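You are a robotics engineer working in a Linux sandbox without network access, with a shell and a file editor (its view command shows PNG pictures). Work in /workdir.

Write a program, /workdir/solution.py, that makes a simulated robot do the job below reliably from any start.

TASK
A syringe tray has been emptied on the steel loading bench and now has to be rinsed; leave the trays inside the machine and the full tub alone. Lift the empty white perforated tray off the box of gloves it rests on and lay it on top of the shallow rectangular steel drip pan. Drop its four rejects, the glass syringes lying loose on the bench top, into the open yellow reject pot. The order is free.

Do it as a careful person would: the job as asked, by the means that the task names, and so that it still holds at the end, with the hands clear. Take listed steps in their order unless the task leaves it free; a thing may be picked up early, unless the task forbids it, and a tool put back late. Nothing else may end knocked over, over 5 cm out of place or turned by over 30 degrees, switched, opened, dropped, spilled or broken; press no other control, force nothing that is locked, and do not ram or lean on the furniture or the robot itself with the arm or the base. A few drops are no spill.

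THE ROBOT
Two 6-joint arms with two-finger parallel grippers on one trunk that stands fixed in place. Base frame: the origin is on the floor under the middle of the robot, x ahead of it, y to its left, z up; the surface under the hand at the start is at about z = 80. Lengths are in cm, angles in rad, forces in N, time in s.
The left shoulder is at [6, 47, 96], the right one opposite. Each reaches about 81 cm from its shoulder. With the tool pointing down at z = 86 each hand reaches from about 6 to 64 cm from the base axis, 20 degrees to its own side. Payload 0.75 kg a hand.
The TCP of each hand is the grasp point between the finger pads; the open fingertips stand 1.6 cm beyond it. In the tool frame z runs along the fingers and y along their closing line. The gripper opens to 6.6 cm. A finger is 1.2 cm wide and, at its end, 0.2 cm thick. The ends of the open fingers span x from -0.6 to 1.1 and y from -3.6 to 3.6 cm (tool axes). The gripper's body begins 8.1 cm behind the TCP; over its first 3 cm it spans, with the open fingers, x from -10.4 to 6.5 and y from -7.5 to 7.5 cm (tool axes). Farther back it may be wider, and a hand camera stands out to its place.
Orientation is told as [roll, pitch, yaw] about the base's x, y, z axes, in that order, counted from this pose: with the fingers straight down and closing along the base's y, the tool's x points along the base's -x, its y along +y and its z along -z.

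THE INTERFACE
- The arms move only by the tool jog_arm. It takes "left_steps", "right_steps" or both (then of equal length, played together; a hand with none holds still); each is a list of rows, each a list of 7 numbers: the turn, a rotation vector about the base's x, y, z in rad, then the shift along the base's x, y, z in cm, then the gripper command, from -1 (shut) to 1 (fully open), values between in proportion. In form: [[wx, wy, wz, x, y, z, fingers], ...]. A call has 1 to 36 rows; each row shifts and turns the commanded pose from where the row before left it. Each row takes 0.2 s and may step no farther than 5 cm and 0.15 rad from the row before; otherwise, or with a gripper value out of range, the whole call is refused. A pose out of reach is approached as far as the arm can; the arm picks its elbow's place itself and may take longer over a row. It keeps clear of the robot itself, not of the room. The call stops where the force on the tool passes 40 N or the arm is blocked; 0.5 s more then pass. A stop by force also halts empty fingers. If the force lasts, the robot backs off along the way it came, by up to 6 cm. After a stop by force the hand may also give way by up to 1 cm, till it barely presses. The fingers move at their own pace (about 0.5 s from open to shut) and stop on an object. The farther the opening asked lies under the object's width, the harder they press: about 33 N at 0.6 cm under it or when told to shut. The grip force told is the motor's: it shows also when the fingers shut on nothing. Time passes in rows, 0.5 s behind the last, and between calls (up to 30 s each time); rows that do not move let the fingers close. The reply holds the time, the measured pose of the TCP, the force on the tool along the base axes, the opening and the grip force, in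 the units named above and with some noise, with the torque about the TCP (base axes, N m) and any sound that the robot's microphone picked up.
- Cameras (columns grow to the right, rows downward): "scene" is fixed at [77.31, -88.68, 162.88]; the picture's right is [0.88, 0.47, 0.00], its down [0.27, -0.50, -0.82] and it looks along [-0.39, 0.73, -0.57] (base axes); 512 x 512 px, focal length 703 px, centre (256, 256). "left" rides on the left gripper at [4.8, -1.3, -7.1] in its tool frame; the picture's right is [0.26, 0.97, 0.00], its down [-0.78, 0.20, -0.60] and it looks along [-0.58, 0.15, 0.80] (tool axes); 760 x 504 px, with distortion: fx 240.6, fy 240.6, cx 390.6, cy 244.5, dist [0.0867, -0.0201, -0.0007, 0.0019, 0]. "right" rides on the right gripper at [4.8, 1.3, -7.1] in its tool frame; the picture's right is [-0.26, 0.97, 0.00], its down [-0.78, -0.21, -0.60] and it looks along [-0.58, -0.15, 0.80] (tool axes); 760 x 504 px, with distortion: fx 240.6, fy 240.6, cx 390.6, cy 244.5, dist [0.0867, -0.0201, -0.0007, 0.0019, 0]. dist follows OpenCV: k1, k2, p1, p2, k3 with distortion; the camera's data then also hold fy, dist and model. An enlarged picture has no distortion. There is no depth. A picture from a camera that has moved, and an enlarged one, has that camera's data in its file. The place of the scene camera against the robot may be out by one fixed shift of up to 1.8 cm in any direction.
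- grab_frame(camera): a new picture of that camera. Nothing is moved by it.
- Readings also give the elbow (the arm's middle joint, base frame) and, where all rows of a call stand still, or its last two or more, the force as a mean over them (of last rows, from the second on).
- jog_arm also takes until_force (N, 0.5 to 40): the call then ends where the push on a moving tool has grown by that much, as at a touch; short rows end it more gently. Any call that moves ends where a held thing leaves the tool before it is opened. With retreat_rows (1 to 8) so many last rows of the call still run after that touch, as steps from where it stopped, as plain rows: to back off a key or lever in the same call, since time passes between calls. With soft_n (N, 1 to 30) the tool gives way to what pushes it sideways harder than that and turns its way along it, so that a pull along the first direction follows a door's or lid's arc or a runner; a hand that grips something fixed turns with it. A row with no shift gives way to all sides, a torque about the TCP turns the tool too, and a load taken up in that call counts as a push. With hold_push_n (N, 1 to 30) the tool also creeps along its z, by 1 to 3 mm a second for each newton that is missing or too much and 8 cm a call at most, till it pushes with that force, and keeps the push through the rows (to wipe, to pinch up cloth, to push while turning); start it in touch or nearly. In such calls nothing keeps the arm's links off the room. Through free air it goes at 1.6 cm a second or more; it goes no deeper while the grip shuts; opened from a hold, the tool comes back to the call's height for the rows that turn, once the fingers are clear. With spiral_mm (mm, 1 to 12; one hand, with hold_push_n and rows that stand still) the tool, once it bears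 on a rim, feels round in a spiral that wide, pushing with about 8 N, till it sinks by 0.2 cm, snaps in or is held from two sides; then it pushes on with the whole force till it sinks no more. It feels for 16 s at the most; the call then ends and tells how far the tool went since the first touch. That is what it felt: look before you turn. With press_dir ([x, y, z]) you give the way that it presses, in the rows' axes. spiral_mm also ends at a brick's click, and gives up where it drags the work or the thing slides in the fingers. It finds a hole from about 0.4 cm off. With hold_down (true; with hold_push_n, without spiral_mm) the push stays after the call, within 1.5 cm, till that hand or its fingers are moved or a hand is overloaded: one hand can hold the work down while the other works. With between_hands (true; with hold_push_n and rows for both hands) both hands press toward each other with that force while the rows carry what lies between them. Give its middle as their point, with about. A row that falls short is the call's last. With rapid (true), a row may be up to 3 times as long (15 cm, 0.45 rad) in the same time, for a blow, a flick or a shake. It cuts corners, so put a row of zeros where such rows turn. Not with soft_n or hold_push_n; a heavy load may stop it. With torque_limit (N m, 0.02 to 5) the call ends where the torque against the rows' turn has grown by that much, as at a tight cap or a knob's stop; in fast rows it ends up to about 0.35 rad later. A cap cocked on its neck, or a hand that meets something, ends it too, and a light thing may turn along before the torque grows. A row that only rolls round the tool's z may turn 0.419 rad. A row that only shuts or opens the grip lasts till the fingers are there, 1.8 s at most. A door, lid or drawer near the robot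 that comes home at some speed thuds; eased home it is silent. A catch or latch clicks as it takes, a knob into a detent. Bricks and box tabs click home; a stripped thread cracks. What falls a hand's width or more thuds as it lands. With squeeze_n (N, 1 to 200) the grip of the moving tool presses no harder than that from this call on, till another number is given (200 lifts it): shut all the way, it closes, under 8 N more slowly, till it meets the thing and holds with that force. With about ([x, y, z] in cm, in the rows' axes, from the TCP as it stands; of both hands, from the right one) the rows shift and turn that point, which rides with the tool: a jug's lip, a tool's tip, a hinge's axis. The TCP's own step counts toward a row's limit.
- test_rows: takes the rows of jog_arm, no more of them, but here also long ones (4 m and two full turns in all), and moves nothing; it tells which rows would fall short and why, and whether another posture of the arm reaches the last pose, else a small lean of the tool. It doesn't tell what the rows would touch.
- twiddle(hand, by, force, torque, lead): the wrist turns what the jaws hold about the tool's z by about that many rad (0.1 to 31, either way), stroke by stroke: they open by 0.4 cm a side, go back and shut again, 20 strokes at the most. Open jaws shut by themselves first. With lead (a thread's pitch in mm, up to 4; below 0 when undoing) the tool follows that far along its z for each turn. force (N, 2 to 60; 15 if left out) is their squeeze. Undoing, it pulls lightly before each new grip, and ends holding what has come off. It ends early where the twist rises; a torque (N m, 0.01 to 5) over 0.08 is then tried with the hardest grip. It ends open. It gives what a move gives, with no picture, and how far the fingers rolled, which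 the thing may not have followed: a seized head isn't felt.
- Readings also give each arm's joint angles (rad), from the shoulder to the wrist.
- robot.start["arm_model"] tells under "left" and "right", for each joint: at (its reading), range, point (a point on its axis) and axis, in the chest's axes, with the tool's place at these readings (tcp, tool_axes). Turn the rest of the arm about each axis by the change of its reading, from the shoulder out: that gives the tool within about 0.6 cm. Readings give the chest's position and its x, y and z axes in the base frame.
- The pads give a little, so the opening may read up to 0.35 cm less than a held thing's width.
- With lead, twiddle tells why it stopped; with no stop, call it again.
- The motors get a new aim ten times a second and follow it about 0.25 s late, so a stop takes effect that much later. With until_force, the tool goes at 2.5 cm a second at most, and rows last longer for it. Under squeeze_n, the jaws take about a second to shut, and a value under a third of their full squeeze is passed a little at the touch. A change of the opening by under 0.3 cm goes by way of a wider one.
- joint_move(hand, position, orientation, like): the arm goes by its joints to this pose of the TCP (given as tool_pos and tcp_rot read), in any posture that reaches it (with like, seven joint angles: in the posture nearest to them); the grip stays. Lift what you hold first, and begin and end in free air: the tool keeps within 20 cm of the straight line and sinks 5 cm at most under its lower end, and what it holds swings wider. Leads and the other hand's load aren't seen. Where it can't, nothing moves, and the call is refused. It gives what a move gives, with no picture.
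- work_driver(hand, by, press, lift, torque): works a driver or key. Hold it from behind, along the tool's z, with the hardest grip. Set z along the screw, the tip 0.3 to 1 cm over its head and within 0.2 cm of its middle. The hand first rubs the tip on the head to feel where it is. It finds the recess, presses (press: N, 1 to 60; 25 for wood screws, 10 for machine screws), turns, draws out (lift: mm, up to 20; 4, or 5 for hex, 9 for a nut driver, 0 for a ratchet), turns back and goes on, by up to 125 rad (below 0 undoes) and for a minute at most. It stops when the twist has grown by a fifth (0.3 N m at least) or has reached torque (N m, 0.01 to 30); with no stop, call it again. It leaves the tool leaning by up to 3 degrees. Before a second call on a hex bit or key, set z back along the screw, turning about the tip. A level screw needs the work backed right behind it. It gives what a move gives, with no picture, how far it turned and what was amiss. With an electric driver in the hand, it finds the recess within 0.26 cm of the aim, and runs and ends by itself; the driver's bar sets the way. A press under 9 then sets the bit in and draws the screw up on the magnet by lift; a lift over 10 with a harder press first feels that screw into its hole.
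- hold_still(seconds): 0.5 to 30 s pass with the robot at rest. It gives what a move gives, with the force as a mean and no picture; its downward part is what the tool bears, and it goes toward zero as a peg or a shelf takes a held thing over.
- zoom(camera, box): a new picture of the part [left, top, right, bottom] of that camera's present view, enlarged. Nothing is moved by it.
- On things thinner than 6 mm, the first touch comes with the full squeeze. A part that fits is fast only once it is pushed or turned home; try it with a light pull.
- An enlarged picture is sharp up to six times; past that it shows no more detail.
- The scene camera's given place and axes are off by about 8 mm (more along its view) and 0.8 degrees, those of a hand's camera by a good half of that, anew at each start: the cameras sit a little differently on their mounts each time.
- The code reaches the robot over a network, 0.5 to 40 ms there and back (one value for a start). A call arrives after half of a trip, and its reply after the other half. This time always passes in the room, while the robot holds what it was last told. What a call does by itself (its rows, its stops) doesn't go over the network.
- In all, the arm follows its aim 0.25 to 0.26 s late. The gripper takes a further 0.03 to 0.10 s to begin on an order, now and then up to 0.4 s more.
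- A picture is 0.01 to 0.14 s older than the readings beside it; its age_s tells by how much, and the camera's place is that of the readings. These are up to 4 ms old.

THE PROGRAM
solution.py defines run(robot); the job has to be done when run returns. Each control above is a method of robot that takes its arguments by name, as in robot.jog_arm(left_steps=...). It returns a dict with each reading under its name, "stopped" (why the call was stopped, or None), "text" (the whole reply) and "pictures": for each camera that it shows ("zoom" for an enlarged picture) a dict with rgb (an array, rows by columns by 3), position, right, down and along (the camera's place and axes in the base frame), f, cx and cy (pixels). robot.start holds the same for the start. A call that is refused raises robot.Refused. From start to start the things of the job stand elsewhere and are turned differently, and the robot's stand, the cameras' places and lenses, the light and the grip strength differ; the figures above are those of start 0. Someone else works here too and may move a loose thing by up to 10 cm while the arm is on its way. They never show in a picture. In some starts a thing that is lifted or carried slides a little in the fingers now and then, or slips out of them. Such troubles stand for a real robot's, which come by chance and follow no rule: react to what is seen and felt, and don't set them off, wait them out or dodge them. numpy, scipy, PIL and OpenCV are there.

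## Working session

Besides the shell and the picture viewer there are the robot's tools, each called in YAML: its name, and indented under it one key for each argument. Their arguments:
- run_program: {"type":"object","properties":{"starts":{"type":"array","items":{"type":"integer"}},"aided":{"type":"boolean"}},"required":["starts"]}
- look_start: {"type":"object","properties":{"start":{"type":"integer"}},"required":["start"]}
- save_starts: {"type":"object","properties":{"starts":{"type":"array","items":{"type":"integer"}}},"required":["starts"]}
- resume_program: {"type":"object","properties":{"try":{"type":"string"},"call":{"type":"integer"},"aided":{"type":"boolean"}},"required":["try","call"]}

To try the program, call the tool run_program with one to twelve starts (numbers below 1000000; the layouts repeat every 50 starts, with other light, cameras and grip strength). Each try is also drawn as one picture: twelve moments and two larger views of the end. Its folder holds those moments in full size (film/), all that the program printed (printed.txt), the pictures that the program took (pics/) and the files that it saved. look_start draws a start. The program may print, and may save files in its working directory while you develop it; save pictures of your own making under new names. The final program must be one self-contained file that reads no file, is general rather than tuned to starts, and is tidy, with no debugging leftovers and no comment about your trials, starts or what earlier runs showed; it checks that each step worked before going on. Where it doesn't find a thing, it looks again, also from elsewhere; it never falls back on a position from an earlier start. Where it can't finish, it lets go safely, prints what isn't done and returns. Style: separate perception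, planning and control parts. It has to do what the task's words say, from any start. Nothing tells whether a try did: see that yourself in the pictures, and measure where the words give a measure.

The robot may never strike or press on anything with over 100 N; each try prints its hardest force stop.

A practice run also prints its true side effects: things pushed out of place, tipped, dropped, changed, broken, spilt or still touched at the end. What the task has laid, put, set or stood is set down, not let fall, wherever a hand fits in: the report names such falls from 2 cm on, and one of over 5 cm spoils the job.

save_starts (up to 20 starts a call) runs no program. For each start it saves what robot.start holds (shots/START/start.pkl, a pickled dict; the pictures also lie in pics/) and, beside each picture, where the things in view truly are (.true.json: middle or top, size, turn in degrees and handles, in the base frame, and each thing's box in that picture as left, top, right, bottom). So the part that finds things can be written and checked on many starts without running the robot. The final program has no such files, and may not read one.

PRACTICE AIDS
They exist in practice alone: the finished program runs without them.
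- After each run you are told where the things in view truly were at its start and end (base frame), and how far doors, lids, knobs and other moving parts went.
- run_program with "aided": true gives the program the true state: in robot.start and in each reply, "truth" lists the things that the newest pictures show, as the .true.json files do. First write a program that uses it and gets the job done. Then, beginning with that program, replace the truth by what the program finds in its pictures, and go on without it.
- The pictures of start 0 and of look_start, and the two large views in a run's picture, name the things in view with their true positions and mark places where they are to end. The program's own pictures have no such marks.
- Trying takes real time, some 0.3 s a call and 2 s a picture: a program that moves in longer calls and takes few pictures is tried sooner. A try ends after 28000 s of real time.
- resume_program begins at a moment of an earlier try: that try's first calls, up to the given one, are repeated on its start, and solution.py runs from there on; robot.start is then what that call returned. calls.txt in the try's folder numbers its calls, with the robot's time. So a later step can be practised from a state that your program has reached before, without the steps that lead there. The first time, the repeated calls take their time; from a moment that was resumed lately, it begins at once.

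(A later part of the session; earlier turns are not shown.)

```bash
cd /workdir/dev; cat src/a_geom.py src/b_cam.py src/c_tray.py
```

```text
import itertools

import cv2
import numpy as np
from scipy.optimize import least_squares, minimize
from scipy.spatial import cKDTree
from scipy.spatial.transform import Rotation

# Lengths are in cm and angles in rad. A pose is a 4 x 4 matrix in the base frame.
BENCH_Z = 80.0
BOX_HALF, BOX_HEIGHT = np.array([10.75, 6.1]), 6.6
PAN_HALF, PAN_HEIGHT = np.array([8.5, 10.0]), 2.8
POT_RADIUS, POT_FOOT_RADIUS, POT_HEIGHT = 5.4, 4.35, 11.7
TRAY_HALF, TRAY_FLANGE, TRAY_HEIGHT = np.array([10.6, 12.0]), np.array([1.17, 1.75]), 1.9
HOLE_GRID, HOLE_PITCH = np.array([16, 20]), np.array([1.16, 1.01])
SYRINGE_LENGTH, SYRINGE_Z = 7.6, BENCH_Z + 0.45
STAND_EDGE = np.array([17.0, 83.5])
FINGER_TIP = 1.6
FULL_OPENING = 6.6
HOVER, DROP_OPENING = 6.0, 2.2
PINCH_DEPTH, PINCH_DIP = 5.5, np.radians(12)
LAYING_TILT, RELEASE_DIP = np.radians(11), np.radians(26)
WRIST_DOWN, WRIST_UP = np.eye(6)[4], -np.eye(6)[4]
PARKED = np.array([-0.3, -0.4, 2.2, 0.0, 0.0, 0.0])
ALL_THINGS = ("bench", "stand", "pot", "pan", "box", "tray")
UP = np.array([0.0, 0.0, 1.0])
TOOL_DOWN = np.diag([-1.0, 1.0, -1.0])


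# --------------------------------------------------------------------------- geometry

def turn(vector):
    return Rotation.from_rotvec(np.asarray(vector, float)).as_matrix()


def turn_vector(matrix):
    return Rotation.from_matrix(matrix).as_rotvec()


def make_pose(position, axes=np.eye(3)):
    pose = np.eye(4)
    pose[:3, :3], pose[:3, 3] = axes, position
    return pose


def flat_pose(xy, z, yaw=0.0):
    return make_pose([xy[0], xy[1], z], turn(yaw * UP))


def shifted(pose, shift):
    return make_pose(pose[:3, 3] + shift, pose[:3, :3])


def turned_about(pose, point, vector):
    axes = turn(vector)
    return make_pose(point - axes @ point, axes) @ pose


def transform(pose, points):
    return np.asarray(points, float) @ pose[:3, :3].T + pose[:3, 3]


def inverse(pose):
    return np.linalg.inv(pose)


def length(vector):
    return np.linalg.norm(vector, axis=-1)


def heading(azimuth):
    return np.array([np.cos(azimuth), np.sin(azimuth), 0.0])


def azimuth_of(vector):
    return np.arctan2(vector[1], vector[0])


def wrap(angle, period=2 * np.pi):
    return (angle + period / 2) % period - period / 2


def tilt_of(pose):
    return np.arccos(np.clip(pose[2, 2], -1, 1))


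def levelling(normal):
    """The smallest rotation that turns a normal upright."""
    axis = np.cross(normal, UP)
    return turn(axis * np.arctan2(length(axis), normal[2]) / max(length(axis), 1e-9))


def tool_axes(azimuth, dip, roll=0.0):
    """Tool pointing along azimuth, dip under the horizon; at roll 0 its fingers close level."""
    return turn(azimuth * UP) @ turn([0, dip - np.pi / 2, 0]) @ TOOL_DOWN @ turn(roll * UP)


def pose_gap(start, end):
    """The shift and the rotation vector that lead from one pose to another."""
    return end[:3, 3] - start[:3, 3], turn_vector(end[:3, :3] @ start[:3, :3].T)


def nudged(pose, shift, rotation):
    """A pose shifted, and turned about its own origin."""
    return make_pose(pose[:3, 3] + shift, turn(rotation) @ pose[:3, :3])


# --------------------------------------------------------------------------- perception

class Camera:
    """A picture with the pose and the lens of the camera that took it."""

    def __init__(self, picture):
        self.rgb = np.asarray(picture["rgb"])[..., :3].astype(np.float32)
        u, _, vt = np.linalg.svd(np.array([picture[k] for k in ("right", "down", "along")], float).T)
        self.pose = make_pose(picture["position"], u @ vt)
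        self.focal = np.array([picture["f"], picture.get("fy", picture["f"])], float)
        self.centre = np.array([picture["cx"], picture["cy"]], float)
        self.dist = np.array(picture.get("dist", np.zeros(5)), float)
        self.size = np.array(self.rgb.shape[1::-1])

    def project(self, points):
        """Pixels of points; those behind or far beside the camera get a negative column."""
        local = transform(inverse(self.pose), points)
        depth = np.maximum(local[..., 2], 1e-3)
        x, y = local[..., 0] / depth, local[..., 1] / depth
        beside = x * x + y * y > 3.5
        x, y = np.where(beside, 0, x), np.where(beside, 0, y)
        r2 = x * x + y * y
        k1, k2, p1, p2, k3 = self.dist
        gain = 1 + r2 * (k1 + r2 * (k2 + r2 * k3))
        pixels = np.stack([x * gain + 2 * p1 * x * y + p2 * (r2 + 2 * x * x),
                           y * gain + 2 * p2 * x * y + p1 * (r2 + 2 * y * y)], -1) * self.focal + self.centre
        return np.where(beside[..., None], -1e4, pixels)

    def rays(self, pixels):
        """Unit sight lines through pixels, in the base frame."""
        flat = cv2.undistortPoints(((pixels - self.centre) / self.focal)[:, None], np.eye(3), self.dist)[:, 0]
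        rays = np.c_[flat, np.ones(len(flat))] @ self.pose[:3, :3].T
        return rays / length(rays)[:, None]

    def sees(self, points):
        pixels = self.project(points)
        return np.all((pixels >= 1) & (pixels <= self.size - 2), axis=-1)

    def sample(self, points, image=None):
        """Values of the picture (or of an image of its size) at a 2-D array of points."""
        pixels = (self.project(points) - 0.5).astype(np.float32)
        return cv2.remap(self.rgb if image is None else image, pixels, None, cv2.INTER_LINEAR,
                         borderMode=cv2.BORDER_REPLICATE)


class PlanView:
    """A picture redrawn on the x-y plane of a pose, at `scale` pixels a cm."""

    def __init__(self, camera, plane, half, scale):
        self.plane, self.scale = plane, scale
        self.half = np.broadcast_to(np.asarray(half, float), 2)
        x, y = np.meshgrid(*[np.arange(-h, h, 1 / scale) for h in self.half])
        self.points = transform(plane, np.stack([x, y, np.zeros_like(x)], -1))
        self.rgb = camera.sample(self.points)
        self.seen = camera.sees(self.points)
        self.grey = self.rgb.mean(axis=2)

    def blur(self, image, sigma):
        return cv2.GaussianBlur(image, (0, 0), sigma * self.scale)

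    def local(self, pixels):
        return np.asarray(pixels, float) / self.scale - self.half

    def world(self, local):
        local = np.atleast_2d(local)
        return transform(self.plane, np.c_[local, np.zeros(len(local))])

    def read(self, image, local):
        pixels = ((np.asarray(local) + self.half) * self.scale).astype(np.float32)
        return cv2.remap(image, pixels.reshape(1, -1, 2), None, cv2.INTER_LINEAR)[0]


def peaks(score, radius, least):
    """Local maxima of an image as (column, row), to a fraction of a pixel, strongest first."""
    top = (score >= cv2.dilate(score, np.ones((2 * radius + 1,) * 2, np.uint8))) & (score > least)
    row, col = np.nonzero(top[1:-1, 1:-1])
    order = np.argsort(-score[row + 1, col + 1])
    row, col = row[order] + 1, col[order] + 1

    def offset(before, after):
        return 0.5 * (after - before) / np.maximum(2 * score[row, col] - before - after, 1e-9)

    return np.c_[col + offset(score[row, col - 1], score[row, col + 1]),
                 row + offset(score[row - 1, col], score[row + 1, col])]


def tray_holes():
    """Grid numbers of the tray's holes: every other node of the grid."""
    nodes = np.indices(HOLE_GRID).reshape(2, -1).T
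    return nodes[nodes.sum(axis=1) % 2 == 1]


def hole_places(numbers):
    return np.c_[(numbers - (HOLE_GRID - 1) / 2) * HOLE_PITCH, np.zeros(len(numbers))]


def hole_contrast(view):
    """How much darker each place of a plan view is than the ring around it."""
    core, ring = view.blur(view.grey, 0.25), view.blur(view.grey, 0.6)
    return np.where(view.seen, (ring - core) / (ring + 30), 0).astype(np.float32)


def grow_lattice(spots, seed, tree):
    """Numbers the spots that continue the staggered grid around a seed; None if there is none."""
    distance, near = tree.query(spots[seed], 5)
    if distance[1] < 1.0 or distance[4] > 2.1:
        return None
    arms = spots[near[1:]] - spots[seed]
    order = np.argsort(np.arctan2(arms[:, 1], arms[:, 0]))
    if length(arms[order[:2]] + arms[order[2:]]).max() > 0.2:
        return None
    members = np.r_[seed, near[1:][order]]
    numbers = np.array([[0, 0], [1, 1], [-1, 1], [-1, -1], [1, -1]], float)
    for _ in range(12):
        if len(members) < 15:
            affine = np.linalg.lstsq(np.c_[spots[members], np.ones(len(members))], numbers, rcond=None)[0]
            mapping = np.vstack([affine.T, [0, 0, 1]])
        else:
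            mapping = cv2.findHomography(spots[members], numbers)[0]
        if mapping is None:
            return None
        mapped = cv2.perspectiveTransform(spots[None], mapping)[0]
        diagonal = np.array([[1, 1], [1, -1]])
        nodes = np.round(mapped @ diagonal / 2) @ diagonal
        good = (length(mapped - nodes) < 0.22) & (cKDTree(numbers).query(nodes)[0] < 3.2)
        if good.sum() < 5:
            return None
        members, numbers = np.nonzero(good)[0], nodes[good]
    return members, numbers


def fit_grid_pose(camera, model, seen, plane):
    """Pose of flat model points, given where their sight lines cross a nearby plane."""
    local = transform(inverse(plane), seen)[:, :2]
    a, b = model[:, :2] - model[:, :2].mean(axis=0), local - local.mean(axis=0)
    yaw = np.arctan2((a[:, 0] * b[:, 1] - a[:, 1] * b[:, 0]).sum(), (a * b).sum())
    start = plane @ flat_pose(local.mean(axis=0) - (turn(yaw * UP) @ model.mean(axis=0))[:2], 0, yaw)
    eye, to_plane = transform(inverse(plane), camera.pose[:3, 3]), inverse(plane) @ start

    def misfit(step):
        rays = transform(to_plane @ make_pose(step[:3], turn(step[3:])), model) - eye
        return (eye[:2] - rays[:, :2] * eye[2] / rays[:, 2:] - local).ravel()

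    fit = least_squares(misfit, np.zeros(6), loss="cauchy", f_scale=0.03, x_scale=[1, 1, 1, 0.1, 0.1, 0.1])
    return start @ make_pose(fit.x[:3], turn(fit.x[3:])), np.median(length(fit.fun.reshape(-1, 2)))


def locate_grid(camera, view, spots, numbers):
    """Pose of the tray's top face from a numbered patch of its holes."""
    fits = []
    for nodes in (numbers, numbers @ np.array([[0, 1], [-1, 0]])):
        nodes = nodes - nodes[np.argmin(length(nodes - nodes.mean(axis=0)))] + [7, 10]
        pose, misfit = fit_grid_pose(camera, hole_places(nodes), view.world(spots), view.plane)
        fits.append((tilt_of(inverse(view.plane) @ pose) + 3 * misfit, pose))
    patch = min(fits, key=lambda fit: fit[0])[1]
    view = PlanView(camera, patch, 24, 8)
    contrast = hole_contrast(view)
    holes = hole_places(tray_holes())[:, :2]
    bright = view.blur(view.grey, 0.25) > 0.75 * np.percentile(view.read(view.grey, holes + [HOLE_PITCH[0], 0]), 75)
    evidence = np.where(bright & view.seen & (contrast < 0.04), -0.1, np.clip(contrast, 0, 0.15)).astype(np.float32)
    shifts = [np.array([i, j]) * HOLE_PITCH for i in range(-7, 8) for j in range(-9, 10) if (i + j) % 2 == 0]
    shift = max(shifts, key=lambda s: view.read(evidence, holes + s).sum())
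    pose = patch @ flat_pose(shift, 0)
    spots = view.local(peaks(contrast, 4, 0.07))
    distance, nearest = cKDTree(holes + shift).query(spots)
    good = distance < 0.25
    if good.sum() < 30 or view.read(evidence, holes + shift).sum() < 3:
        return None
    pose, misfit = fit_grid_pose(camera, hole_places(tray_holes())[nearest[good]], view.world(spots[good]), pose)
    return (pose, good.sum()) if misfit < 0.08 else None


def find_tray(camera, guess, half=20):
    """Pose of the tray's top face (y along its length), sought about the plane of a guess."""
    if transform(inverse(guess), camera.pose[:3, 3])[2] < 1.5:
        return None
    view = PlanView(camera, guess, half, 8)
    spots = view.local(peaks(hole_contrast(view), 4, 0.07))
    if len(spots) < 30:
        return None
    tree, tried = cKDTree(spots), np.zeros(len(spots), bool)
    for seed in np.argsort(length(spots)):
        lattice = None if tried[seed] else grow_lattice(spots, seed, tree)
        if lattice is None or len(lattice[0]) < 25:
            continue
        tried[lattice[0]] = True
        found = locate_grid(camera, view, spots[lattice[0]], lattice[1])
        if found is not None:
            pose = found[0]
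            return pose @ flat_pose([0, 0], 0, np.pi * (pose[:3, 0] @ guess[:3, 0] < 0))
    return None
```

```bash
cd /workdir/dev; cat src/d_syringe.py src/e_pot.py src/f_pan.py src/k_kin.py src/l_room.py
```

```text
def green_excess(view):
    """How much greener each place of a plan view is than the surface around it."""
    red, green, blue = np.log(view.blur(view.rgb, 0.12) + 25).transpose(2, 0, 1)
    excess = []
    for ratio, weight in ((green - red, 1), (green - blue, 2)):
        coded = np.clip(128 + 250 * ratio, 0, 255).astype(np.uint8)
        around = (cv2.medianBlur(coded, 2 * int(2 * view.scale) + 1).astype(np.float32) - 128) / 250
        excess.append(weight * (ratio - around))
    return np.where(view.seen, np.clip(np.minimum(*excess), -0.03, 0.2), 0).astype(np.float32)


def strip(along, across):
    """A grid of points over a rectangle, given as two ranges."""
    return np.stack(np.meshgrid(np.arange(along[0], along[1] + 0.01, 0.2),
                                np.arange(across[0], across[1] + 0.01, 0.1)), -1).reshape(-1, 2)


def syringe_evidence(view, green, shade, place):
    """Greenness of the barrel and darkness of the cap for a syringe at (x, y, yaw towards its cap)."""
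    def mean(image, along, across):
        return view.read(image, strip(along, across) @ turn(place[2] * UP)[:2, :2].T + place[:2]).mean()

    def ridge(image, along):
        return mean(image, along, (-0.3, 0.3)) - (mean(image, along, (0.7, 1.0)) + mean(image, along, (-1.0, -0.7))) / 2

    cap = ridge(shade, (2.4, 3.6)) - 0.5 * ridge(shade, (4.1, 4.5)) - 0.5 * ridge(shade, (1.2, 1.8))
    return ridge(green, (-3.6, 1.8)), cap


def barrel_spots(view, green):
    """Places and directions where the plan view shows a thin green bar."""
    reach = int(3 * view.scale)
    x, y = np.meshgrid(*[np.arange(-reach, reach + 1) / view.scale] * 2)
    yaws, scores = np.arange(0, np.pi, np.pi / 24), []
    for yaw in yaws:
        along, across = x * np.cos(yaw) + y * np.sin(yaw), y * np.cos(yaw) - x * np.sin(yaw)
        halves = []
        for half in (np.abs(along - 1.3) < 1.3, np.abs(along + 1.3) < 1.3):
            core, *sides = [(half & (np.abs(across - c) < w)).astype(np.float32) for c, w in ((0, 0.35), (0.95, 0.25), (-0.95, 0.25))]
            halves += [cv2.filter2D(green, -1, core / core.sum() - side / side.sum()) for side in sides]
        scores.append(np.min(halves, axis=0))
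    best = np.argmax(scores, axis=0)
    spots = peaks(np.max(scores, axis=0), int(0.7 * view.scale), 0.02)[:16]
    return [np.r_[view.local(spot), yaws[best[int(round(spot[1])), int(round(spot[0]))]]] for spot in spots]


def find_syringes(camera, centre, half):
    """Poses of the syringes lying on the bench around a centre; x points from the middle to the cap."""
    view = PlanView(camera, flat_pose(centre, SYRINGE_Z), half, 8)
    green = green_excess(view)
    shade = np.where(view.seen, -np.log(view.blur(view.grey, 0.12) + 25), -5).astype(np.float32)
    shade = np.minimum(shade, np.median(shade[view.seen]) + 0.7) if view.seen.any() else shade

    def cost(place):
        barrel, cap = syringe_evidence(view, green, shade, place)
        return -barrel - 0.15 * cap

    found = []
    for x, y, yaw in barrel_spots(view, green):
        starts = [np.r_[[x, y] + slide * heading(way)[:2], way] for way in (yaw, yaw + np.pi) for slide in (0, 0.5, 1, 1.5, 2)]
        start = min(starts, key=cost)
        place = minimize(cost, start, method="Nelder-Mead", options=dict(
            initial_simplex=start + np.vstack([np.zeros(3), np.diag([0.25, 0.25, 0.08])]), xatol=0.02, fatol=1e-3)).x
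        barrel, cap = syringe_evidence(view, green, shade, place)
        pose = flat_pose(view.world(place[:2])[0], SYRINGE_Z, place[2])
        if barrel > 0.022 and all(length(pose[:3, 3] - other[:3, 3]) > 0.8 for other in found):
            found.append(pose)
            print('      syr', pose[:2, 3], round(np.degrees(place[2])), round(float(barrel), 3), round(float(cap), 2))  #dbg
    return found


def yellow_outline(camera):
    """Pixels on the outline of the largest patch of strong yellow; None if there is none."""
    red, green, blue = cv2.GaussianBlur(camera.rgb, (0, 0), 0.8).transpose(2, 0, 1)
    yellow = (green - blue > 0.45 * (green + 20)) & (green > 0.55 * red) & (green < 1.1 * red)
    mask = cv2.morphologyEx(yellow.astype(np.uint8), cv2.MORPH_OPEN, np.ones((3, 3), np.uint8))
    outlines = cv2.findContours(mask, cv2.RETR_EXTERNAL, cv2.CHAIN_APPROX_NONE)[0]
    largest = max(outlines, key=cv2.contourArea, default=None)
    return None if largest is None or cv2.contourArea(largest) < 400 else largest[:, 0] + 0.5


def find_pot(camera, play=0.0):
    """Pose of the pot's rim, fitted to its silhouette; play (cm) is the doubt about the camera's height."""
    outline = yellow_outline(camera)
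    if outline is None:
        return None
    eye, rays = camera.pose[:3, 3], camera.rays(outline)
    sight = rays.mean(axis=0) / length(rays.mean(axis=0))
    facing = levelling(sight)
    around = np.array([heading(angle) for angle in np.linspace(0, 2 * np.pi, 72, endpoint=False)])
    model = np.vstack([around * POT_RADIUS, around * POT_FOOT_RADIUS - POT_HEIGHT * UP])

    def extent(lines):
        lines = lines @ facing.T
        return (lines / np.maximum(lines[:, 2:], 1e-3)) @ around.T

    def pose_at(step):
        return make_pose([step[0], step[1], BENCH_Z + POT_HEIGHT + play * step[2]], turn(0.05 * play * np.r_[step[3:], 0]))

    def overhang(step):
        rim = pose_at(step)
        return (extent(transform(rim, model) - eye).max(axis=0) - seen) * length(rim[:3, 3] - eye)

    def misfit(step):
        # Something in front of the pot can only make its silhouette smaller.
        gaps = overhang(step)
        return np.r_[np.where(gaps > 0, 0.3 * np.tanh(gaps / 0.3), gaps), 0.3 * step[2:]]

    seen = extent(rays).max(axis=0)
    if sight[2] > -0.1:
        return None
    starts = [eye + sight * (BENCH_Z + height - eye[2]) / sight[2] for height in (3, 7, 11)]
    fit = min((least_squares(misfit, np.r_[start[:2], 0, 0, 0]) for start in starts), key=lambda fit: fit.cost)
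    gaps = overhang(fit.x)
    if np.mean(np.abs(gaps) < 0.3) < 0.45 or gaps.min() < -0.8:
        return None
    return make_pose(pose_at(fit.x)[:3, 3])


def pan_sides(count):
    """Points along the four sides of the pan's rim, and the outward normal at each."""
    normals = np.array([[1, 0], [0, 1], [-1, 0], [0, -1]], float)[:, None]
    along = np.linspace(-0.85, 0.85, count)[None, :, None] * normals[..., ::-1]
    return (normals + along) * PAN_HALF, np.broadcast_to(normals, along.shape)


def in_sight(camera, view, tray):
    """Which places of a plan view are in the picture and not behind the tray."""
    if tray is None:
        return view.seen
    eye, places = transform(inverse(tray), camera.pose[:3, 3]), transform(inverse(tray), view.points)
    share = (eye[2] + TRAY_HEIGHT / 2) / (eye[2] - places[..., 2:])
    crossing = eye[:2] + share * (places[..., :2] - eye[:2])
    return view.seen & ~(np.all(np.abs(crossing) < TRAY_HALF + 1, axis=-1) & (share[..., 0] > 0))


def search_pan(camera, centre, half, tray):
    """Rough pose of the pan's rim: where a rectangle of dark walls stands out from the bench."""
    scale, border, levels = 2, 16, []
    for height in (PAN_HEIGHT / 2, PAN_HEIGHT, 0):
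        view = PlanView(camera, flat_pose(centre, BENCH_Z + height), np.asarray(half) + border, 3 * scale)
        level = np.where(in_sight(camera, view, tray), np.log(view.blur(view.grey, 0.25) + 20), np.nan)
        levels.append(level[::3, ::3])

    def around(level, offset):
        col, row = np.round((offset + border) * scale).astype(int)
        return level[row:row + len(level) - 2 * border * scale, col:col + level.shape[1] - 2 * border * scale]

    best = (-np.inf,)
    for yaw in np.arange(0, np.pi, np.pi / 45):
        sides = []
        for points, normals in zip(*[part @ turn(yaw * UP)[:2, :2].T for part in pan_sides(8)]):
            steps = [np.maximum(around(levels[1], p + 0.8 * n), around(levels[2], p + 1.2 * n)) - around(levels[0], p - 0.3 * n)
                     for p, n in zip(points, normals)]
            sides.append(np.nan_to_num(np.clip(steps, -0.2, 0.4)).mean(axis=0))
        score = np.mean(sides, axis=0)
        row, col = np.unravel_index(np.argmax(score), score.shape)
        if score[row, col] > best[0]:
            best = score[row, col], flat_pose(centre[:2] + np.array([col, row]) / scale - half, BENCH_Z + PAN_HEIGHT, yaw)
    return best


def fit_pan(camera, rough, tray):
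    """Pose of the pan's rim fitted to the edges near a rough pose, and how much of each side shows an edge."""
    view = PlanView(camera, rough, 14, 10)
    level = np.log(view.grey + 20)
    points, normals = pan_sides(24)
    edges = []
    for axis, sigma in ((1, (0.8, 4)), (0, (4, 0.8))):
        slope = np.abs(np.gradient(cv2.GaussianBlur(level, (0, 0), sigma[0], sigmaY=sigma[1]), axis=axis)) * view.scale
        edges.append((view.blur(np.minimum(slope, 0.8) / 0.8, 0.12) * in_sight(camera, view, tray)).astype(np.float32))

    def support(place):
        moved = points @ turn(place[2] * UP)[:2, :2].T + place[:2]
        return np.array([view.read(edges[side % 2], moved[side]).mean() for side in range(4)])

    shifts = np.arange(-1.5, 1.6, 0.25)
    start = max(([x, y, yaw] for x in shifts for y in shifts for yaw in np.arange(-0.09, 0.1, 0.03)),
                key=lambda place: support(np.array(place)).sum())
    place = minimize(lambda place: -support(place).sum(), start, method="Nelder-Mead", options=dict(
        initial_simplex=start + np.vstack([np.zeros(3), np.diag([0.15, 0.15, 0.015])]), xatol=0.01, fatol=1e-3)).x
    return rough @ flat_pose(place[:2], 0, place[2]), support(place)


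def find_pan(camera, centre, half, tray=None):
    """Pose of the pan's rim (y along its length) within a rectangle of bench; None unless three sides show."""
    contrast, rough = search_pan(camera, centre, half, tray)
    if contrast < 0.18:
        return None
    pose, support = fit_pan(camera, rough, tray)
    return pose if np.sort(support)[1] > 0.3 and support.mean() > 0.45 else None


# --------------------------------------------------------------------------- planning

class Kinematics:
    """Closed-form kinematics of one arm, elbow up, with its sizes taken from the arm model."""

    STRAIGHT = np.array([[0.0, 0.0, 1.0], [0.0, 1.0, 0.0], [-1.0, 0.0, 0.0]])
    JOINTS = [0, 1, 3, 4, 5, 6]
    LEAST_FOLD = 0.55

    def __init__(self, model, chest):
        points, tcp = np.array(model["point"], float), np.array(model["tcp"], float)
        self.shoulder = chest + points[1]
        upper_arm, forearm = points[3] - points[1], points[5] - points[3]
        self.upper_arm, self.forearm, self.hand = length(upper_arm), length(forearm), length(tcp - points[5])
        ahead = np.cross(model["axis"][1], UP)
        self.crank = np.arctan2(upper_arm @ ahead, upper_arm[2]) - model["at"][1]
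        mirror = np.sign(model["axis"][0][2])
        self.signs = np.array([mirror, 1, 1, mirror, 1, mirror])
        self.limits = np.array(model["range"], float)[self.JOINTS]
        self.limits[2, 0] = max(self.limits[2, 0], self.crank + self.LEAST_FOLD)

    def frames(self, joints):
        """Elbow point, wrist point and tool pose."""
        waist, lift, elbow, twist, bend, roll = joints * self.signs
        plane = turn(waist * UP)
        elbow_at = self.shoulder + plane @ turn([0, lift + self.crank, 0]) @ (self.upper_arm * UP)
        forearm = plane @ turn([0, lift + elbow - np.pi / 2, 0]) @ turn([twist, 0, 0])
        wrist_at = elbow_at + self.forearm * forearm[:, 0]
        axes = forearm @ turn([0, bend, 0]) @ turn([roll, 0, 0]) @ self.STRAIGHT
        return elbow_at, wrist_at, make_pose(wrist_at + self.hand * axes[:, 2], axes)

    def pose(self, joints):
        return self.frames(joints)[2]

    def postures(self, pose):
        """The joint angles that give a tool pose, with the wrist bent either way; stops not heeded."""
        wrist = pose[:3, 3] - self.hand * pose[:3, 2] - self.shoulder
        span, a, b = length(wrist), self.upper_arm, self.forearm
        if not abs(a - b) + 5 < span < a + b:
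            return []
        waist = azimuth_of(wrist)
        lean = np.arccos(wrist[2] / span) - np.arccos((a * a + span * span - b * b) / (2 * a * span))
        fold = np.arccos((span * span - a * a - b * b) / (2 * a * b))
        rest = (turn(waist * UP) @ turn([0, lean + fold - np.pi / 2, 0])).T @ pose[:3, :3] @ self.STRAIGHT.T
        bend = np.arccos(np.clip(rest[0, 0], -1, 1))
        twist, roll = np.arctan2(rest[1, 0], -rest[2, 0]), np.arctan2(rest[0, 1], rest[0, 2])
        return [np.r_[waist, lean - self.crank, fold + self.crank, wrist_joints] * self.signs
                for wrist_joints in ([twist, bend, roll], [wrap(twist + np.pi), -bend, wrap(roll + np.pi)])]

    def slack(self, joints):
        """How far the nearest joint is from its stop."""
        return min((joints - self.limits[:, 0]).min(), (self.limits[:, 1] - joints).min())

    def solve(self, pose, like, slack=0.0):
        """The posture for a pose with the wrist bent as in `like`; None if the joints do not allow it."""
        options = self.postures(pose)
        joints = options[int(like[4] < 0)] if options else None
        return joints if options and self.slack(joints) >= slack else None

    def trace(self, poses, like, slack=0.0):
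        """Postures along a chain of nearby poses; None if one is out of reach or the wrist would whirl."""
        chain = []
        for pose in poses:
            joints = self.solve(pose, like, slack)
            if joints is None or (chain and np.abs(joints - chain[-1]).max() > 1.0):
                return None
            chain.append(joints)
        return chain


def block_points(x, y, z):
    """Points over the faces of a block given by three ranges."""
    ticks = [np.linspace(low, high, int((high - low) / 1.5) + 2) for low, high in (x, y, z)]
    grid = np.stack(np.meshgrid(*ticks), -1).reshape(-1, 3)
    return grid[np.any([np.isin(grid[:, i], ticks[i][[0, -1]]) for i in range(3)], axis=0)]


def finger_points(opening):
    """Points over both fingers, in the tool frame; a finger widens and thickens from its tip."""
    points = []
    for back in np.arange(0, 9.7, 0.8):
        share = min(back / 7.3, 1)
        for x in np.linspace(-0.3 - share, 0.75 + 2.35 * share, 3):
            points += [[x, side * (opening / 2 + thickness), FINGER_TIP - back]
                       for side in (-1, 1) for thickness in (0, 0.2 + 2.2 * share)]
    return np.array(points)


GRIPPER_BODY = np.vstack([block_points((-2, 2.5), (-7.5, 7.5), (-11.2, -8.1)),
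                          block_points((-3, 3), (-3, 3), (-16, -11.2)),
                          block_points((-10.4, -6), (-2.2, 2.2), (-14, -9)),
                          block_points((4, 6.5), (-2.5, 2.5), (-9, -6.8))])
TRAY_BODY = block_points(TRAY_HALF[0] * np.array([-1, 1]), TRAY_HALF[1] * np.array([-1, 1]), (-TRAY_HEIGHT, 0))
SYRINGE_BODY = block_points(SYRINGE_LENGTH / 2 * np.array([-1, 1]), (-0.4, 0.4), (-0.4, 0.4))


def block_distance(points, top, half, height):
    """Signed distance from points to a block, given the pose of its top face."""
    local = np.abs(transform(inverse(top), points) + height / 2 * UP) - np.r_[half, height / 2]
    return length(np.maximum(local, 0)) + np.minimum(local.max(axis=1), 0)


class Layout:
    """Where the things stand, each as the pose of its top face, and how near something comes to them."""

    def __init__(self, tray, box, pan, pot):
        self.tray, self.box, self.pan, self.pot = tray, box, pan, pot

    def distance(self, name, points):
        if name == "bench":
            return points[:, 2] - BENCH_Z
        if name == "stand":
            return length(np.maximum(points[:, ::2] - STAND_EDGE, 0))
        if name in ("pot", "pot wall"):
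            local = transform(inverse(self.pot), points)
            outside = length(local[:, :2]) - POT_RADIUS
            if name == "pot wall":
                outside = np.abs(outside + 0.3) - 0.3
            return np.hypot(np.maximum(outside, 0), np.maximum(local[:, 2], 0))
        sizes = {"tray": (TRAY_HALF, TRAY_HEIGHT), "box": (BOX_HALF, BOX_HEIGHT), "pan": (PAN_HALF, PAN_HEIGHT)}
        return block_distance(points, getattr(self, name), *sizes[name])

    def clearance(self, points, names):
        return min(self.distance(name, points).min() for name in names)

    def arm_clearance(self, kinematics, joints, names):
        """Least distance of the gripper's body, the wrist and the forearm from the named things."""
        elbow, wrist, tool = kinematics.frames(joints)
        knuckle = wrist + np.outer(np.linspace(-2, 3, 3), tool[:3, 2])
        return min(self.clearance(transform(tool, GRIPPER_BODY), names), self.clearance(knuckle, names) - 4.2,
                   self.clearance(np.linspace(wrist, elbow, 9), names) - 3.2)
```

```bash
cd /workdir/dev; cat src/m_plan.py src/n_trayplan.py src/p_arm.py src/r_job.py src/x_debug.py e5.py common.py
```

```text
def steps_between(start, end, size):
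    """Evenly spaced joint angles after start up to end, no joint turning by more than size a step."""
    return list(np.linspace(start, end, int(np.abs(end - start).max() / size) + 2)[1:])


def plan_route(kinematics, layout, start, end, load, names):
    """Postures from one to another, with the arm raised at the shoulder as far as it takes to pass the things."""
    def clearance(joints):
        return min(layout.arm_clearance(kinematics, joints, names),
                   layout.clearance(transform(kinematics.pose(joints), load), names))

    enough, routes = min(3.5, clearance(start) - 0.3, clearance(end) - 0.3), []
    for hops in sorted(((a, b) for a in (0, 0.12, 0.25, 0.4) for b in (0, 0.12, 0.25, 0.4)), key=sum):
        corners = [start, start - hops[0] * np.eye(6)[1], end - hops[1] * np.eye(6)[1], end]
        route = [joints for a, b in zip(corners, corners[1:]) if np.any(a != b) for joints in steps_between(a, b, 0.06)]
        routes.append((min(map(clearance, route), default=enough), route))
        if routes[-1][0] >= enough:
            break
    return max(routes, key=lambda option: option[0])[1]


def backed(pose, distance):
    """A tool pose drawn back along its fingers."""
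    return shifted(pose, -distance * pose[:3, 2])


def syringe_grasp(syringe, style):
    """Tool pose with the fingertips on the bench around a syringe's barrel."""
    flip, pitch, lean, swivel = style
    axes = syringe[:3, :3] @ turn([lean, 0, 0]) @ turn([0, pitch, 0]) @ turn((flip + swivel) * UP) @ TOOL_DOWN
    tips = transform(syringe, [-0.3, 0, 0]) + axes[:, 2] * (SYRINGE_Z - BENCH_Z) / -axes[2, 2]
    return make_pose(tips - axes @ [0.25, 0, FINGER_TIP], axes)


def plan_syringe_grasp(kinematics, layout, syringe, others):
    """The cost, style and opening of the best way to take a syringe; None if the arm has none."""
    names, options = ("pot", "pan", "box", "tray", "stand"), []
    styles = itertools.product((0, np.pi), np.radians([0, -15, 15, -30, 30]), np.radians([0, -8, 8, -16, 16]),
                               np.radians([0, -15, 15]))
    for style in styles:
        grasp = syringe_grasp(syringe, style)
        chain = kinematics.trace([grasp, backed(grasp, HOVER)], WRIST_DOWN, 0.05)
        if chain is None or abs(chain[0][5]) > 2.7:
            continue
        effort = np.abs(style[1:]) @ [1.5, 5, 3] + 0.2 * abs(chain[0][5])
        room = min(layout.arm_clearance(kinematics, joints, names) for joints in chain)
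        for opening in (3.2, 2.2):
            fingers = transform(grasp, finger_points(opening))
            gap = min([layout.clearance(fingers, names)]
                      + [cKDTree(transform(other, SYRINGE_BODY)).query(fingers)[0].min() for other in others])
            if room > 0.3:
                options.append((effort + 1.2 * max(0, 2.8 - room) + 2 * max(0, 1.0 - gap) + 0.3 * (opening < 3), style, opening))
    return min(options, key=lambda option: option[0], default=None)


def drop_poses(pot, held, style):
    """Tool poses to view the pot, to wait over it and to let go of a syringe in its mouth."""
    azimuth, dip, height = style
    axes = tool_axes(azimuth, dip)
    release = make_pose(pot[:3, 3] + height * UP - axes @ held[:3, 3], axes)
    above = shifted(release, max(2.0 + SYRINGE_LENGTH / 2 * abs(axes[2] @ held[:3, 0]) - height, 1) * UP)
    return backed(above, 6), above, release


def plan_drop(kinematics, layout, held):
    """The cost and style of the best way to bring a held syringe into the pot; None if it is out of reach."""
    radial, options = azimuth_of(layout.pot[:3, 3] - kinematics.shoulder), []
    for swing, dip in itertools.product(np.radians([0, -20, 20]), np.radians([80, 70, 60, 50, 42, 35])):
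        for height in np.arange(-4, 3.1, 0.5):
            style = (radial + swing, dip, height)
            poses = drop_poses(layout.pot, held, style)
            chain = kinematics.trace(poses, WRIST_DOWN, 0.03)
            if chain is None or min(joints[4] for joints in chain) < 0.15:
                continue
            room = min(layout.arm_clearance(kinematics, chain[2], ("pot", "box", "tray")),
                       layout.clearance(transform(poses[2], finger_points(DROP_OPENING)), ["pot wall"]))
            if room > 1.7:
                spare = layout.clearance(transform(poses[2] @ held, SYRINGE_BODY), ["pot wall"])
                options.append((0.3 * height + 2 * max(0, 1.8 - spare) + abs(swing), style))
                break
    return min(options, key=lambda option: option[0], default=None)


def tray_grasp(tray, side, dip=0.0, back=0.0, up=0.0):
    """Tool pose that pinches the tray's near corner on a hand's own side, or one back and up from it."""
    sign = 1 if side == "left" else -1
    corner = np.r_[TRAY_HALF * [-1, sign], 0]
    inward = -corner / length(corner)
    place = corner + (PINCH_DEPTH - FINGER_TIP - back) * inward + (up - TRAY_HEIGHT / 2) * UP
    return tray @ make_pose(place, tool_axes(azimuth_of(inward), dip, -sign * np.pi / 2))


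def laying_poses(pan, side, rest):
    """Tool poses that lay the tray at rest: far edge on the pan's rim, near edge let down, fingers drawn out."""
    flat = tray_grasp(rest, side)
    inward, across = flat[:3, 2], np.cross(UP, flat[:3, 2])
    rim = transform(pan, np.c_[pan_sides(25)[0].reshape(-1, 2), np.zeros(100)])
    rim = rim[np.all(np.abs(transform(inverse(rest), rim)[:, :2]) < TRAY_HALF - TRAY_FLANGE + 0.3, axis=1)]
    touch = turned_about(flat, rim[np.argmax(rim @ inward)], LAYING_TILT * across)
    # The block's corner rides down on the lower finger, which pitches about it as the grip opens.
    heel = transform(flat, [0, 0, FINGER_TIP - PINCH_DEPTH + length(TRAY_FLANGE)]) - TRAY_HEIGHT / 2 * UP
    release = shifted(turned_about(shifted(flat, (FULL_OPENING - TRAY_HEIGHT) / 2 * UP), heel, RELEASE_DIP * across), -0.3 * UP)
    return touch, release, shifted(release, -7 * inward + 1.2 * UP)


def plan_laying(kinematics, layout, side):
    """The cost and the resting pose of the best way for an arm to lay the tray on the pan; None if it has none."""
    names, options = ("pot", "box", "stand"), []
    for yaw, offset in itertools.product(np.radians(np.arange(-60, 61, 4)), (0, 0.8, 1.6)):
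        rest = flat_pose(layout.pan[:3, 3], layout.pan[2, 3] + TRAY_HEIGHT, yaw)
        rest = shifted(rest, -offset * tray_grasp(rest, side)[:3, 2])
        touch, release, clear = laying_poses(layout.pan, side, rest)
        chain = kinematics.trace([shifted(touch, 10 * UP), touch, release, clear], WRIST_UP, 0.03)
        gap = layout.clearance(transform(release, finger_points(FULL_OPENING)), ("pan", "box"))
        if chain is None or gap < 0.5:
            continue
        outline = transform(rest, TRAY_BODY)
        room = min(layout.arm_clearance(kinematics, joints, names) for joints in chain[1:])
        margin = layout.clearance(outline, ("pot", "box"))
        cramp = max(max(0, 0.35 + joints[4]) + max(0, joints[2] - 2.5) for joints in chain)
        # The tubs stand behind the pan, so the less the tray juts out that way the better.
        jut = outline[:, 0].max() - layout.pan[0, 3] - TRAY_HALF[0]
        skew = abs(wrap(yaw - azimuth_of(layout.pan[:3, 0]), np.pi / 2))
        if room > 1 and margin > 0.2:
            options.append((0.5 * offset + 0.25 * jut + skew + max(0, 4 - room) + max(0, 2 - margin)
                            + 2 * max(0, 1.4 - gap) + 5 * cramp, rest))
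    return min(options, key=lambda option: option[0], default=None)


# --------------------------------------------------------------------------- control

class Setback(Exception):
    """A step did not work out; the text tells how."""


class Arm:
    """One arm with its gripper and camera. Poses are its readings, put right by the error last measured."""

    def __init__(self, robot, side, readings):
        self.robot, self.side, self.readings = robot, side, readings
        self.kinematics = Kinematics(robot.start["arm_model"][side], np.array(robot.start["chest position"]))
        self.opening = FULL_OPENING
        self.forget_error()

    @property
    def read_pose(self):
        axes = Rotation.from_euler("xyz", self.readings[f"{self.side}_tcp_rot"]).as_matrix() @ TOOL_DOWN
        return make_pose(self.readings[f"{self.side}_tool_pos"], axes)

    @property
    def pose(self):
        return nudged(self.read_pose, *self.error)

    @property
    def joints(self):
        return np.array(self.readings[f"{self.side}_joint angles"])[Kinematics.JOINTS]

    @property
    def width(self):
        return self.readings[f"{self.side}_gripper_width"]

    def forget_error(self):
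        self.error = np.zeros(3), np.zeros(3)

    def learn_pose(self, true_pose):
        self.error = pose_gap(self.read_pose, true_pose)

    def as_read(self, pose):
        return nudged(pose, -self.error[0], -self.error[1])

    def look(self):
        camera = Camera(self.robot.grab_frame(camera=self.side)["pictures"][self.side])
        camera.pose = self.pose @ inverse(self.read_pose) @ camera.pose
        return camera

    def jog(self, moves, **options):
        """Plays (rotation, shift, opening) rows; raises a Setback where the arm is stopped or falls short."""
        for first in range(0, len(moves), 36):
            batch = moves[first:first + 36]
            rows = [[*map(float, rotation), *map(float, shift), float(2 * opening / FULL_OPENING - 1)]
                    for rotation, shift, opening in batch]
            reply = self.robot.jog_arm(**{f"{self.side}_steps": rows}, **options)
            self.readings.update(reply)
            self.opening = batch[-1][2]
            trace_call(self, reply, len(rows), options)  #dbg
            if reply["stopped"] or "out of reach" in reply["text"]:
                raise Setback(f"the {self.side} arm was held up: {reply['stopped'] or 'out of reach'}")

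    def follow(self, poses, pace=2.0, openings=None, **options):
        """Moves through poses in straight lines, at about `pace` cm a row."""
        moves, last = [], self.pose
        for pose, opening in zip(poses, [self.opening] * len(poses) if openings is None else openings):
            shift, rotation = pose_gap(last, pose)
            count = int(max(length(shift), 30 * length(rotation)) / pace) + 1
            moves += [(rotation / count, shift / count, opening)] * count
            last = pose
        self.jog(moves + [(np.zeros(3), np.zeros(3), moves[-1][2])], **options)

    def settle(self, pose, tolerance=0.25, pace=1.5):
        """Moves to a pose and takes up what the soft joints leave over."""
        for _ in range(4):
            shift, rotation = pose_gap(self.pose, pose)
            if length(shift) < tolerance and length(rotation) < 0.12 * tolerance:
                break
            self.follow([pose], pace)

    def grip(self, opening, rows=3, **options):
        self.jog([(np.zeros(3), np.zeros(3), opening)] * rows, **options)

    def travel_to(self, goal, layout, names, load=None, pace=4.0):
        """Moves by the joints to a posture, over the named things."""
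        points = finger_points(self.opening) if load is None else np.vstack([finger_points(self.opening), load])
        route = plan_route(self.kinematics, layout, self.joints, goal, points, names) or [goal]
        self.follow([nudged(self.kinematics.pose(joints), *self.error) for joints in route], pace)

    def travel(self, pose, layout, names, load=None, pace=4.0):
        """Moves to a pose over the named things, keeping the way that the wrist is bent."""
        goal = self.kinematics.solve(self.as_read(pose), self.joints, -0.1)
        if goal is None:
            raise Setback(f"the {self.side} arm cannot reach {np.round(pose[:3, 3])}")
        self.travel_to(goal, layout, names, load, pace)

    def park(self, layout, wrist=None):
        """Moves out to the arm's own side; there the wrist is bent over the other way if that is asked for."""
        self.forget_error()
        bent = WRIST_DOWN if self.joints[4] > 0 else WRIST_UP
        self.travel_to(PARKED + 0.5 * bent, layout, ALL_THINGS)
        if wrist is not None and wrist[4] * self.joints[4] < 0:
            goal, like = PARKED + 0.5 * wrist, np.zeros(7)
            like[Kinematics.JOINTS] = goal
            pose = self.kinematics.pose(goal)
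            angles = Rotation.from_matrix(pose[:3, :3] @ TOOL_DOWN).as_euler("xyz")
            self.readings.update(self.robot.joint_move(hand=self.side, position=pose[:3, 3].tolist(),
                                                       orientation=angles.tolist(), like=like.tolist()))
            trace_call(self, self.readings, 0, "joint_move")  #dbg


class Job:
    def __init__(self, robot):
        self.robot = robot
        readings = dict(robot.start)
        self.left, self.right = Arm(robot, "left", readings), Arm(robot, "right", readings)
        self.scene = Camera(robot.start["pictures"]["scene"])
        self.scene_fix = np.eye(4)

    def overview(self, centre=None, radius=0):
        if centre is None:
            camera = Camera(self.robot.grab_frame(camera="scene")["pictures"]["scene"])
        else:
            seen_at = transform(inverse(self.scene_fix), centre)
            half = int(min(radius * self.scene.focal[0] / length(seen_at - self.scene.pose[:3, 3]), self.scene.size.min() / 2 - 1))
            col, row = np.clip(self.scene.project(seen_at), half, self.scene.size - 1 - half).astype(int).tolist()
            camera = Camera(self.robot.zoom(camera="scene", box=[col - half, row - half, col + half, row + half])["pictures"]["zoom"])
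        camera.pose = self.scene_fix @ camera.pose
        return camera

    def take_stock(self):
        seen = find_tray(self.scene, flat_pose([50, 10], 88.5), (32, 50))
        seen = find_tray(self.overview(seen[:3, 3], 18), seen)
        level = make_pose(np.r_[seen[:2, 3], BENCH_Z + BOX_HEIGHT + TRAY_HEIGHT], levelling(seen[:3, 2]) @ seen[:3, :3])
        self.scene_fix = level @ inverse(seen)
        camera = self.overview()
        self.layout = Layout(level, shifted(level, -TRAY_HEIGHT * UP), find_pan(camera, np.array([52., 0]), (24, 40), level), find_pot(camera))
        print("layout", level[:3, 3], self.layout.pan[:3, 3], self.layout.pot[:3, 3])

    def pick_syringe(self, arm, syringe, style, opening):
        arm.opening = opening
        arm.travel(backed(syringe_grasp(syringe, style), HOVER), self.layout, ALL_THINGS)
        for height in (2.0, 0.8):
            near = find_syringes(arm.look(), syringe[:3, 3], 8)
            found = min(near, key=lambda pose: length(pose[:3, 3] - syringe[:3, 3]), default=None)
            if found is None or length(found[:3, 3] - syringe[:3, 3]) > 3:
                raise Setback("the syringe is no longer where it was seen")
            syringe = found
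            grasp = syringe_grasp(syringe, style)
            arm.settle(backed(grasp, height), 0.3)
        arm.grip(opening, 4, hold_push_n=3)
        arm.look()
        arm.grip(1.6, 4, hold_push_n=3)
        arm.grip(0, 6, squeeze_n=15)
        arm.look()
        held = inverse(grasp) @ syringe
        arm.follow([shifted(arm.pose, 6 * UP)], 1.5)
        arm.look()
        if arm.width < 0.3:
            raise Setback("the fingers missed the syringe")
        return held

    def drop_syringe(self, arm, held):
        plan = plan_drop(arm.kinematics, self.layout, held)
        print("drop", plan)
        view, above, release = drop_poses(self.layout.pot, held, plan[1])
        arm.travel(view, self.layout, ALL_THINGS, transform(held, SYRINGE_BODY), 3)
        pot = find_pot(arm.look(), 1.0)
        print("pot", None if pot is None else pot[:3, 3])
        view, above, release = drop_poses(pot, held, plan[1])
        arm.settle(above, 0.4)
        pot = find_pot(arm.look(), 1.0)
        print("pot", None if pot is None else pot[:3, 3])
        arm.settle(release, 0.4)
        self.overview(release[:3, 3], 15)
        arm.grip(DROP_OPENING, 4)
        arm.follow([above, view], 2.5)
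        arm.look()

    def run(self):
        self.take_stock()
        self.left.travel(make_pose([25, 55, 115], TOOL_DOWN), self.layout, ALL_THINGS)
        arm = self.right
        for attempt in range(6):
            arm.opening = FULL_OPENING
            arm.travel(make_pose([26, -10, 104], tool_axes(0, np.radians(95))), self.layout, ALL_THINGS)
            camera = arm.look()
            syringes = find_syringes(camera, [30, -10], (16, 26))
            if not syringes:
                break
            pot = find_pot(camera, 1.0)
            print("pot in survey", None if pot is None else pot[:3, 3])
            syringe = min(syringes, key=lambda pose: pose[1, 3])
            plan = plan_syringe_grasp(arm.kinematics, self.layout, syringe, [s for s in syringes if s is not syringe])
            print("grasp", plan)
            try:
                self.drop_syringe(arm, self.pick_syringe(arm, syringe, *plan[1:]))
            except Setback as setback:
                print("SETBACK", setback)


def run(robot):
    Job(robot).run()


np.set_printoptions(precision=2, suppress=True, linewidth=170)
def trace_call(arm, reply, n, options):
    extra = [l for l in reply['text'].split('\n') if not l.startswith(('left_', 'right_', 'clock', 'chest')) and 'joints allow' not in l and l.strip()]
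    print(f"   {arm.side[0]} t={reply['clock']} n={n} {options or ''} p={arm.read_pose[:3, 3]} w={arm.width} gf={reply[arm.side + '_grasp_force']} F={np.array(reply[arm.side + '_wrist_force']).round(0)} q={arm.joints}", extra or '')


def show(tag,T):
    print('  ',tag,None if T is None else (T[:3,3],np.degrees(turn_vector(T[:3,:3])).round(1)))
class Job2(Job):
    def see_tray(self,guess):
        T=find_tray(self.overview(guess[:3,3],20),guess);show('scene tray',T);return T
    def pinch(self,arm,tray,dip,names):
        arm.opening=FULL_OPENING
        for i,(back,up) in enumerate(((8,7),(7.5,3))):
            P=tray_grasp(tray,arm.side,dip,back,up)
            if i==0: arm.travel(P,self.layout,names)
            else: arm.follow([P])
            seen=find_tray(arm.look(),tray);show('hand tray',seen)
            if seen is not None:
                arm.learn_pose(tray@inverse(seen)@arm.pose);print('   err',arm.error[0],np.degrees(arm.error[1]))
        arm.settle(tray_grasp(tray,arm.side,dip,7.5),.4)
        arm.follow([tray_grasp(tray,arm.side,dip,3)],1.2)
        arm.settle(tray_grasp(tray,arm.side,dip),.3,1)
        arm.look()
        arm.grip(0,4,squeeze_n=200)
    def run(self):
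        self.take_stock();L,R=self.left,self.right;Ly=self.layout
        R.park(Ly,WRIST_UP);L.park(Ly,WRIST_UP)
        tray=self.see_tray(Ly.tray)
        self.pinch(L,tray,PINCH_DIP,ALL_THINGS)
        self.see_tray(tray)
        L.follow([tray_grasp(shifted(tray,4*UP),'left',PINCH_DIP),tray_grasp(shifted(tray,8*UP),'left'),tray_grasp(shifted(tray,15*UP),'left')],1.2)
        T=self.see_tray(shifted(tray,15*UP))
        L.learn_pose(tray_grasp(T,'left'));print('   err',L.error[0],np.degrees(L.error[1]))
        L.settle(tray_grasp(shifted(tray,15.5*UP),'left'),1)
        hand=flat_pose([50,3],104)
        L.follow([tray_grasp(hand,'left')],2)
        T=self.see_tray(hand)
        Ly.tray=T
        self.pinch(R,T,0,ALL_THINGS)
        self.see_tray(T)
        L.grip(FULL_OPENING,4)
        self.see_tray(T)
        L.follow([backed(L.pose,8)],1.5)
        L.park(Ly)
        T=self.see_tray(T)
        pan=find_pan(self.overview(Ly.pan[:3,3],24),Ly.pan[:3,3],(12,12),T);show('pan',pan)
        if pan is not None: Ly.pan=pan
        rest=plan_laying(R.kinematics,Ly,'right')[1];show('rest',rest)
        touch,release,clear=laying_poses(Ly.pan,'right',rest)
        hold=inverse(tray_grasp(np.eye(4),'right'))
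        R.learn_pose(tray_grasp(T,'right'))
        R.travel(shifted(touch,10*UP),Ly,('pot','box','pan'),transform(hold,TRAY_BODY),2.5)
        for h in (4,1.5,.2):
            T=self.see_tray(R.pose@hold);R.learn_pose(tray_grasp(T,'right'));print('   err',R.error[0],np.degrees(R.error[1]))
            R.follow([shifted(touch,h*UP)],1)
        T=self.see_tray(R.pose@hold);R.learn_pose(tray_grasp(T,'right'));show('aim',touch@hold)
        d,a=pose_gap(touch,release)
        for k in range(3):
            sh=np.arange(3*k+1,3*k+4)/9
            R.follow([nudged(touch,s*d,s*a) for s in sh],.6,[TRAY_HEIGHT+s*(FULL_OPENING-TRAY_HEIGHT) for s in sh])
            T=self.see_tray(T);R.look()
        R.settle(release,.3);T=self.see_tray(T)
        R.follow([clear],.8);T=self.see_tray(T)
        R.follow([shifted(clear,15*UP)],3);T=self.see_tray(T)
def run(robot):
    Job2(robot).run()
import pickle,json,time,sys,glob,os
for n in sorted(glob.glob('/workdir/dev/src/[a-w]_*.py')): exec(compile(open(n).read(),n,'exec'))
from mont import mont
np.set_printoptions(precision=2,suppress=True,linewidth=170)
def truth(s,cams=('scene','right','left')):
    th={}
    for c in cams:
        for t in json.load(open(f'/workdir/shots/{s}/pics/000_{c}.true.json'))['things']: th[(t['name'],tuple(t['centre']))]=t
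    return list(th.values())
def thing(T,name): return [t for t in T if name in t['name']]
def loadpic(f):
    p=json.load(open(f[:-4]+'.json'));p['rgb']=cv2.imread(f)[...,::-1].copy();return Camera(p)
def scene(s):
    f=f'/workdir/dev/cache/{s}.pkl'
    if os.path.exists(f): 
        p,pose,th=pickle.load(open(f,'rb'));c=Camera(p);c.pose=pose;return c,th
    d=pickle.load(open(f'/workdir/shots/{s}/start.pkl','rb'));th=truth(s);c=Camera(d['pictures']['scene'])
    Tt=flat_pose(thing(th,'empty syringe tray')[0]['centre'],88.5);c.pose=Tt@inverse(find_tray(c,Tt))@c.pose
    os.makedirs('/workdir/dev/cache',exist_ok=True);pickle.dump((d['pictures']['scene'],c.pose,th),open(f,'wb'))
    return c,th
def bgr(x): return np.clip(x[...,::-1],0,255).astype(np.uint8).copy()
```

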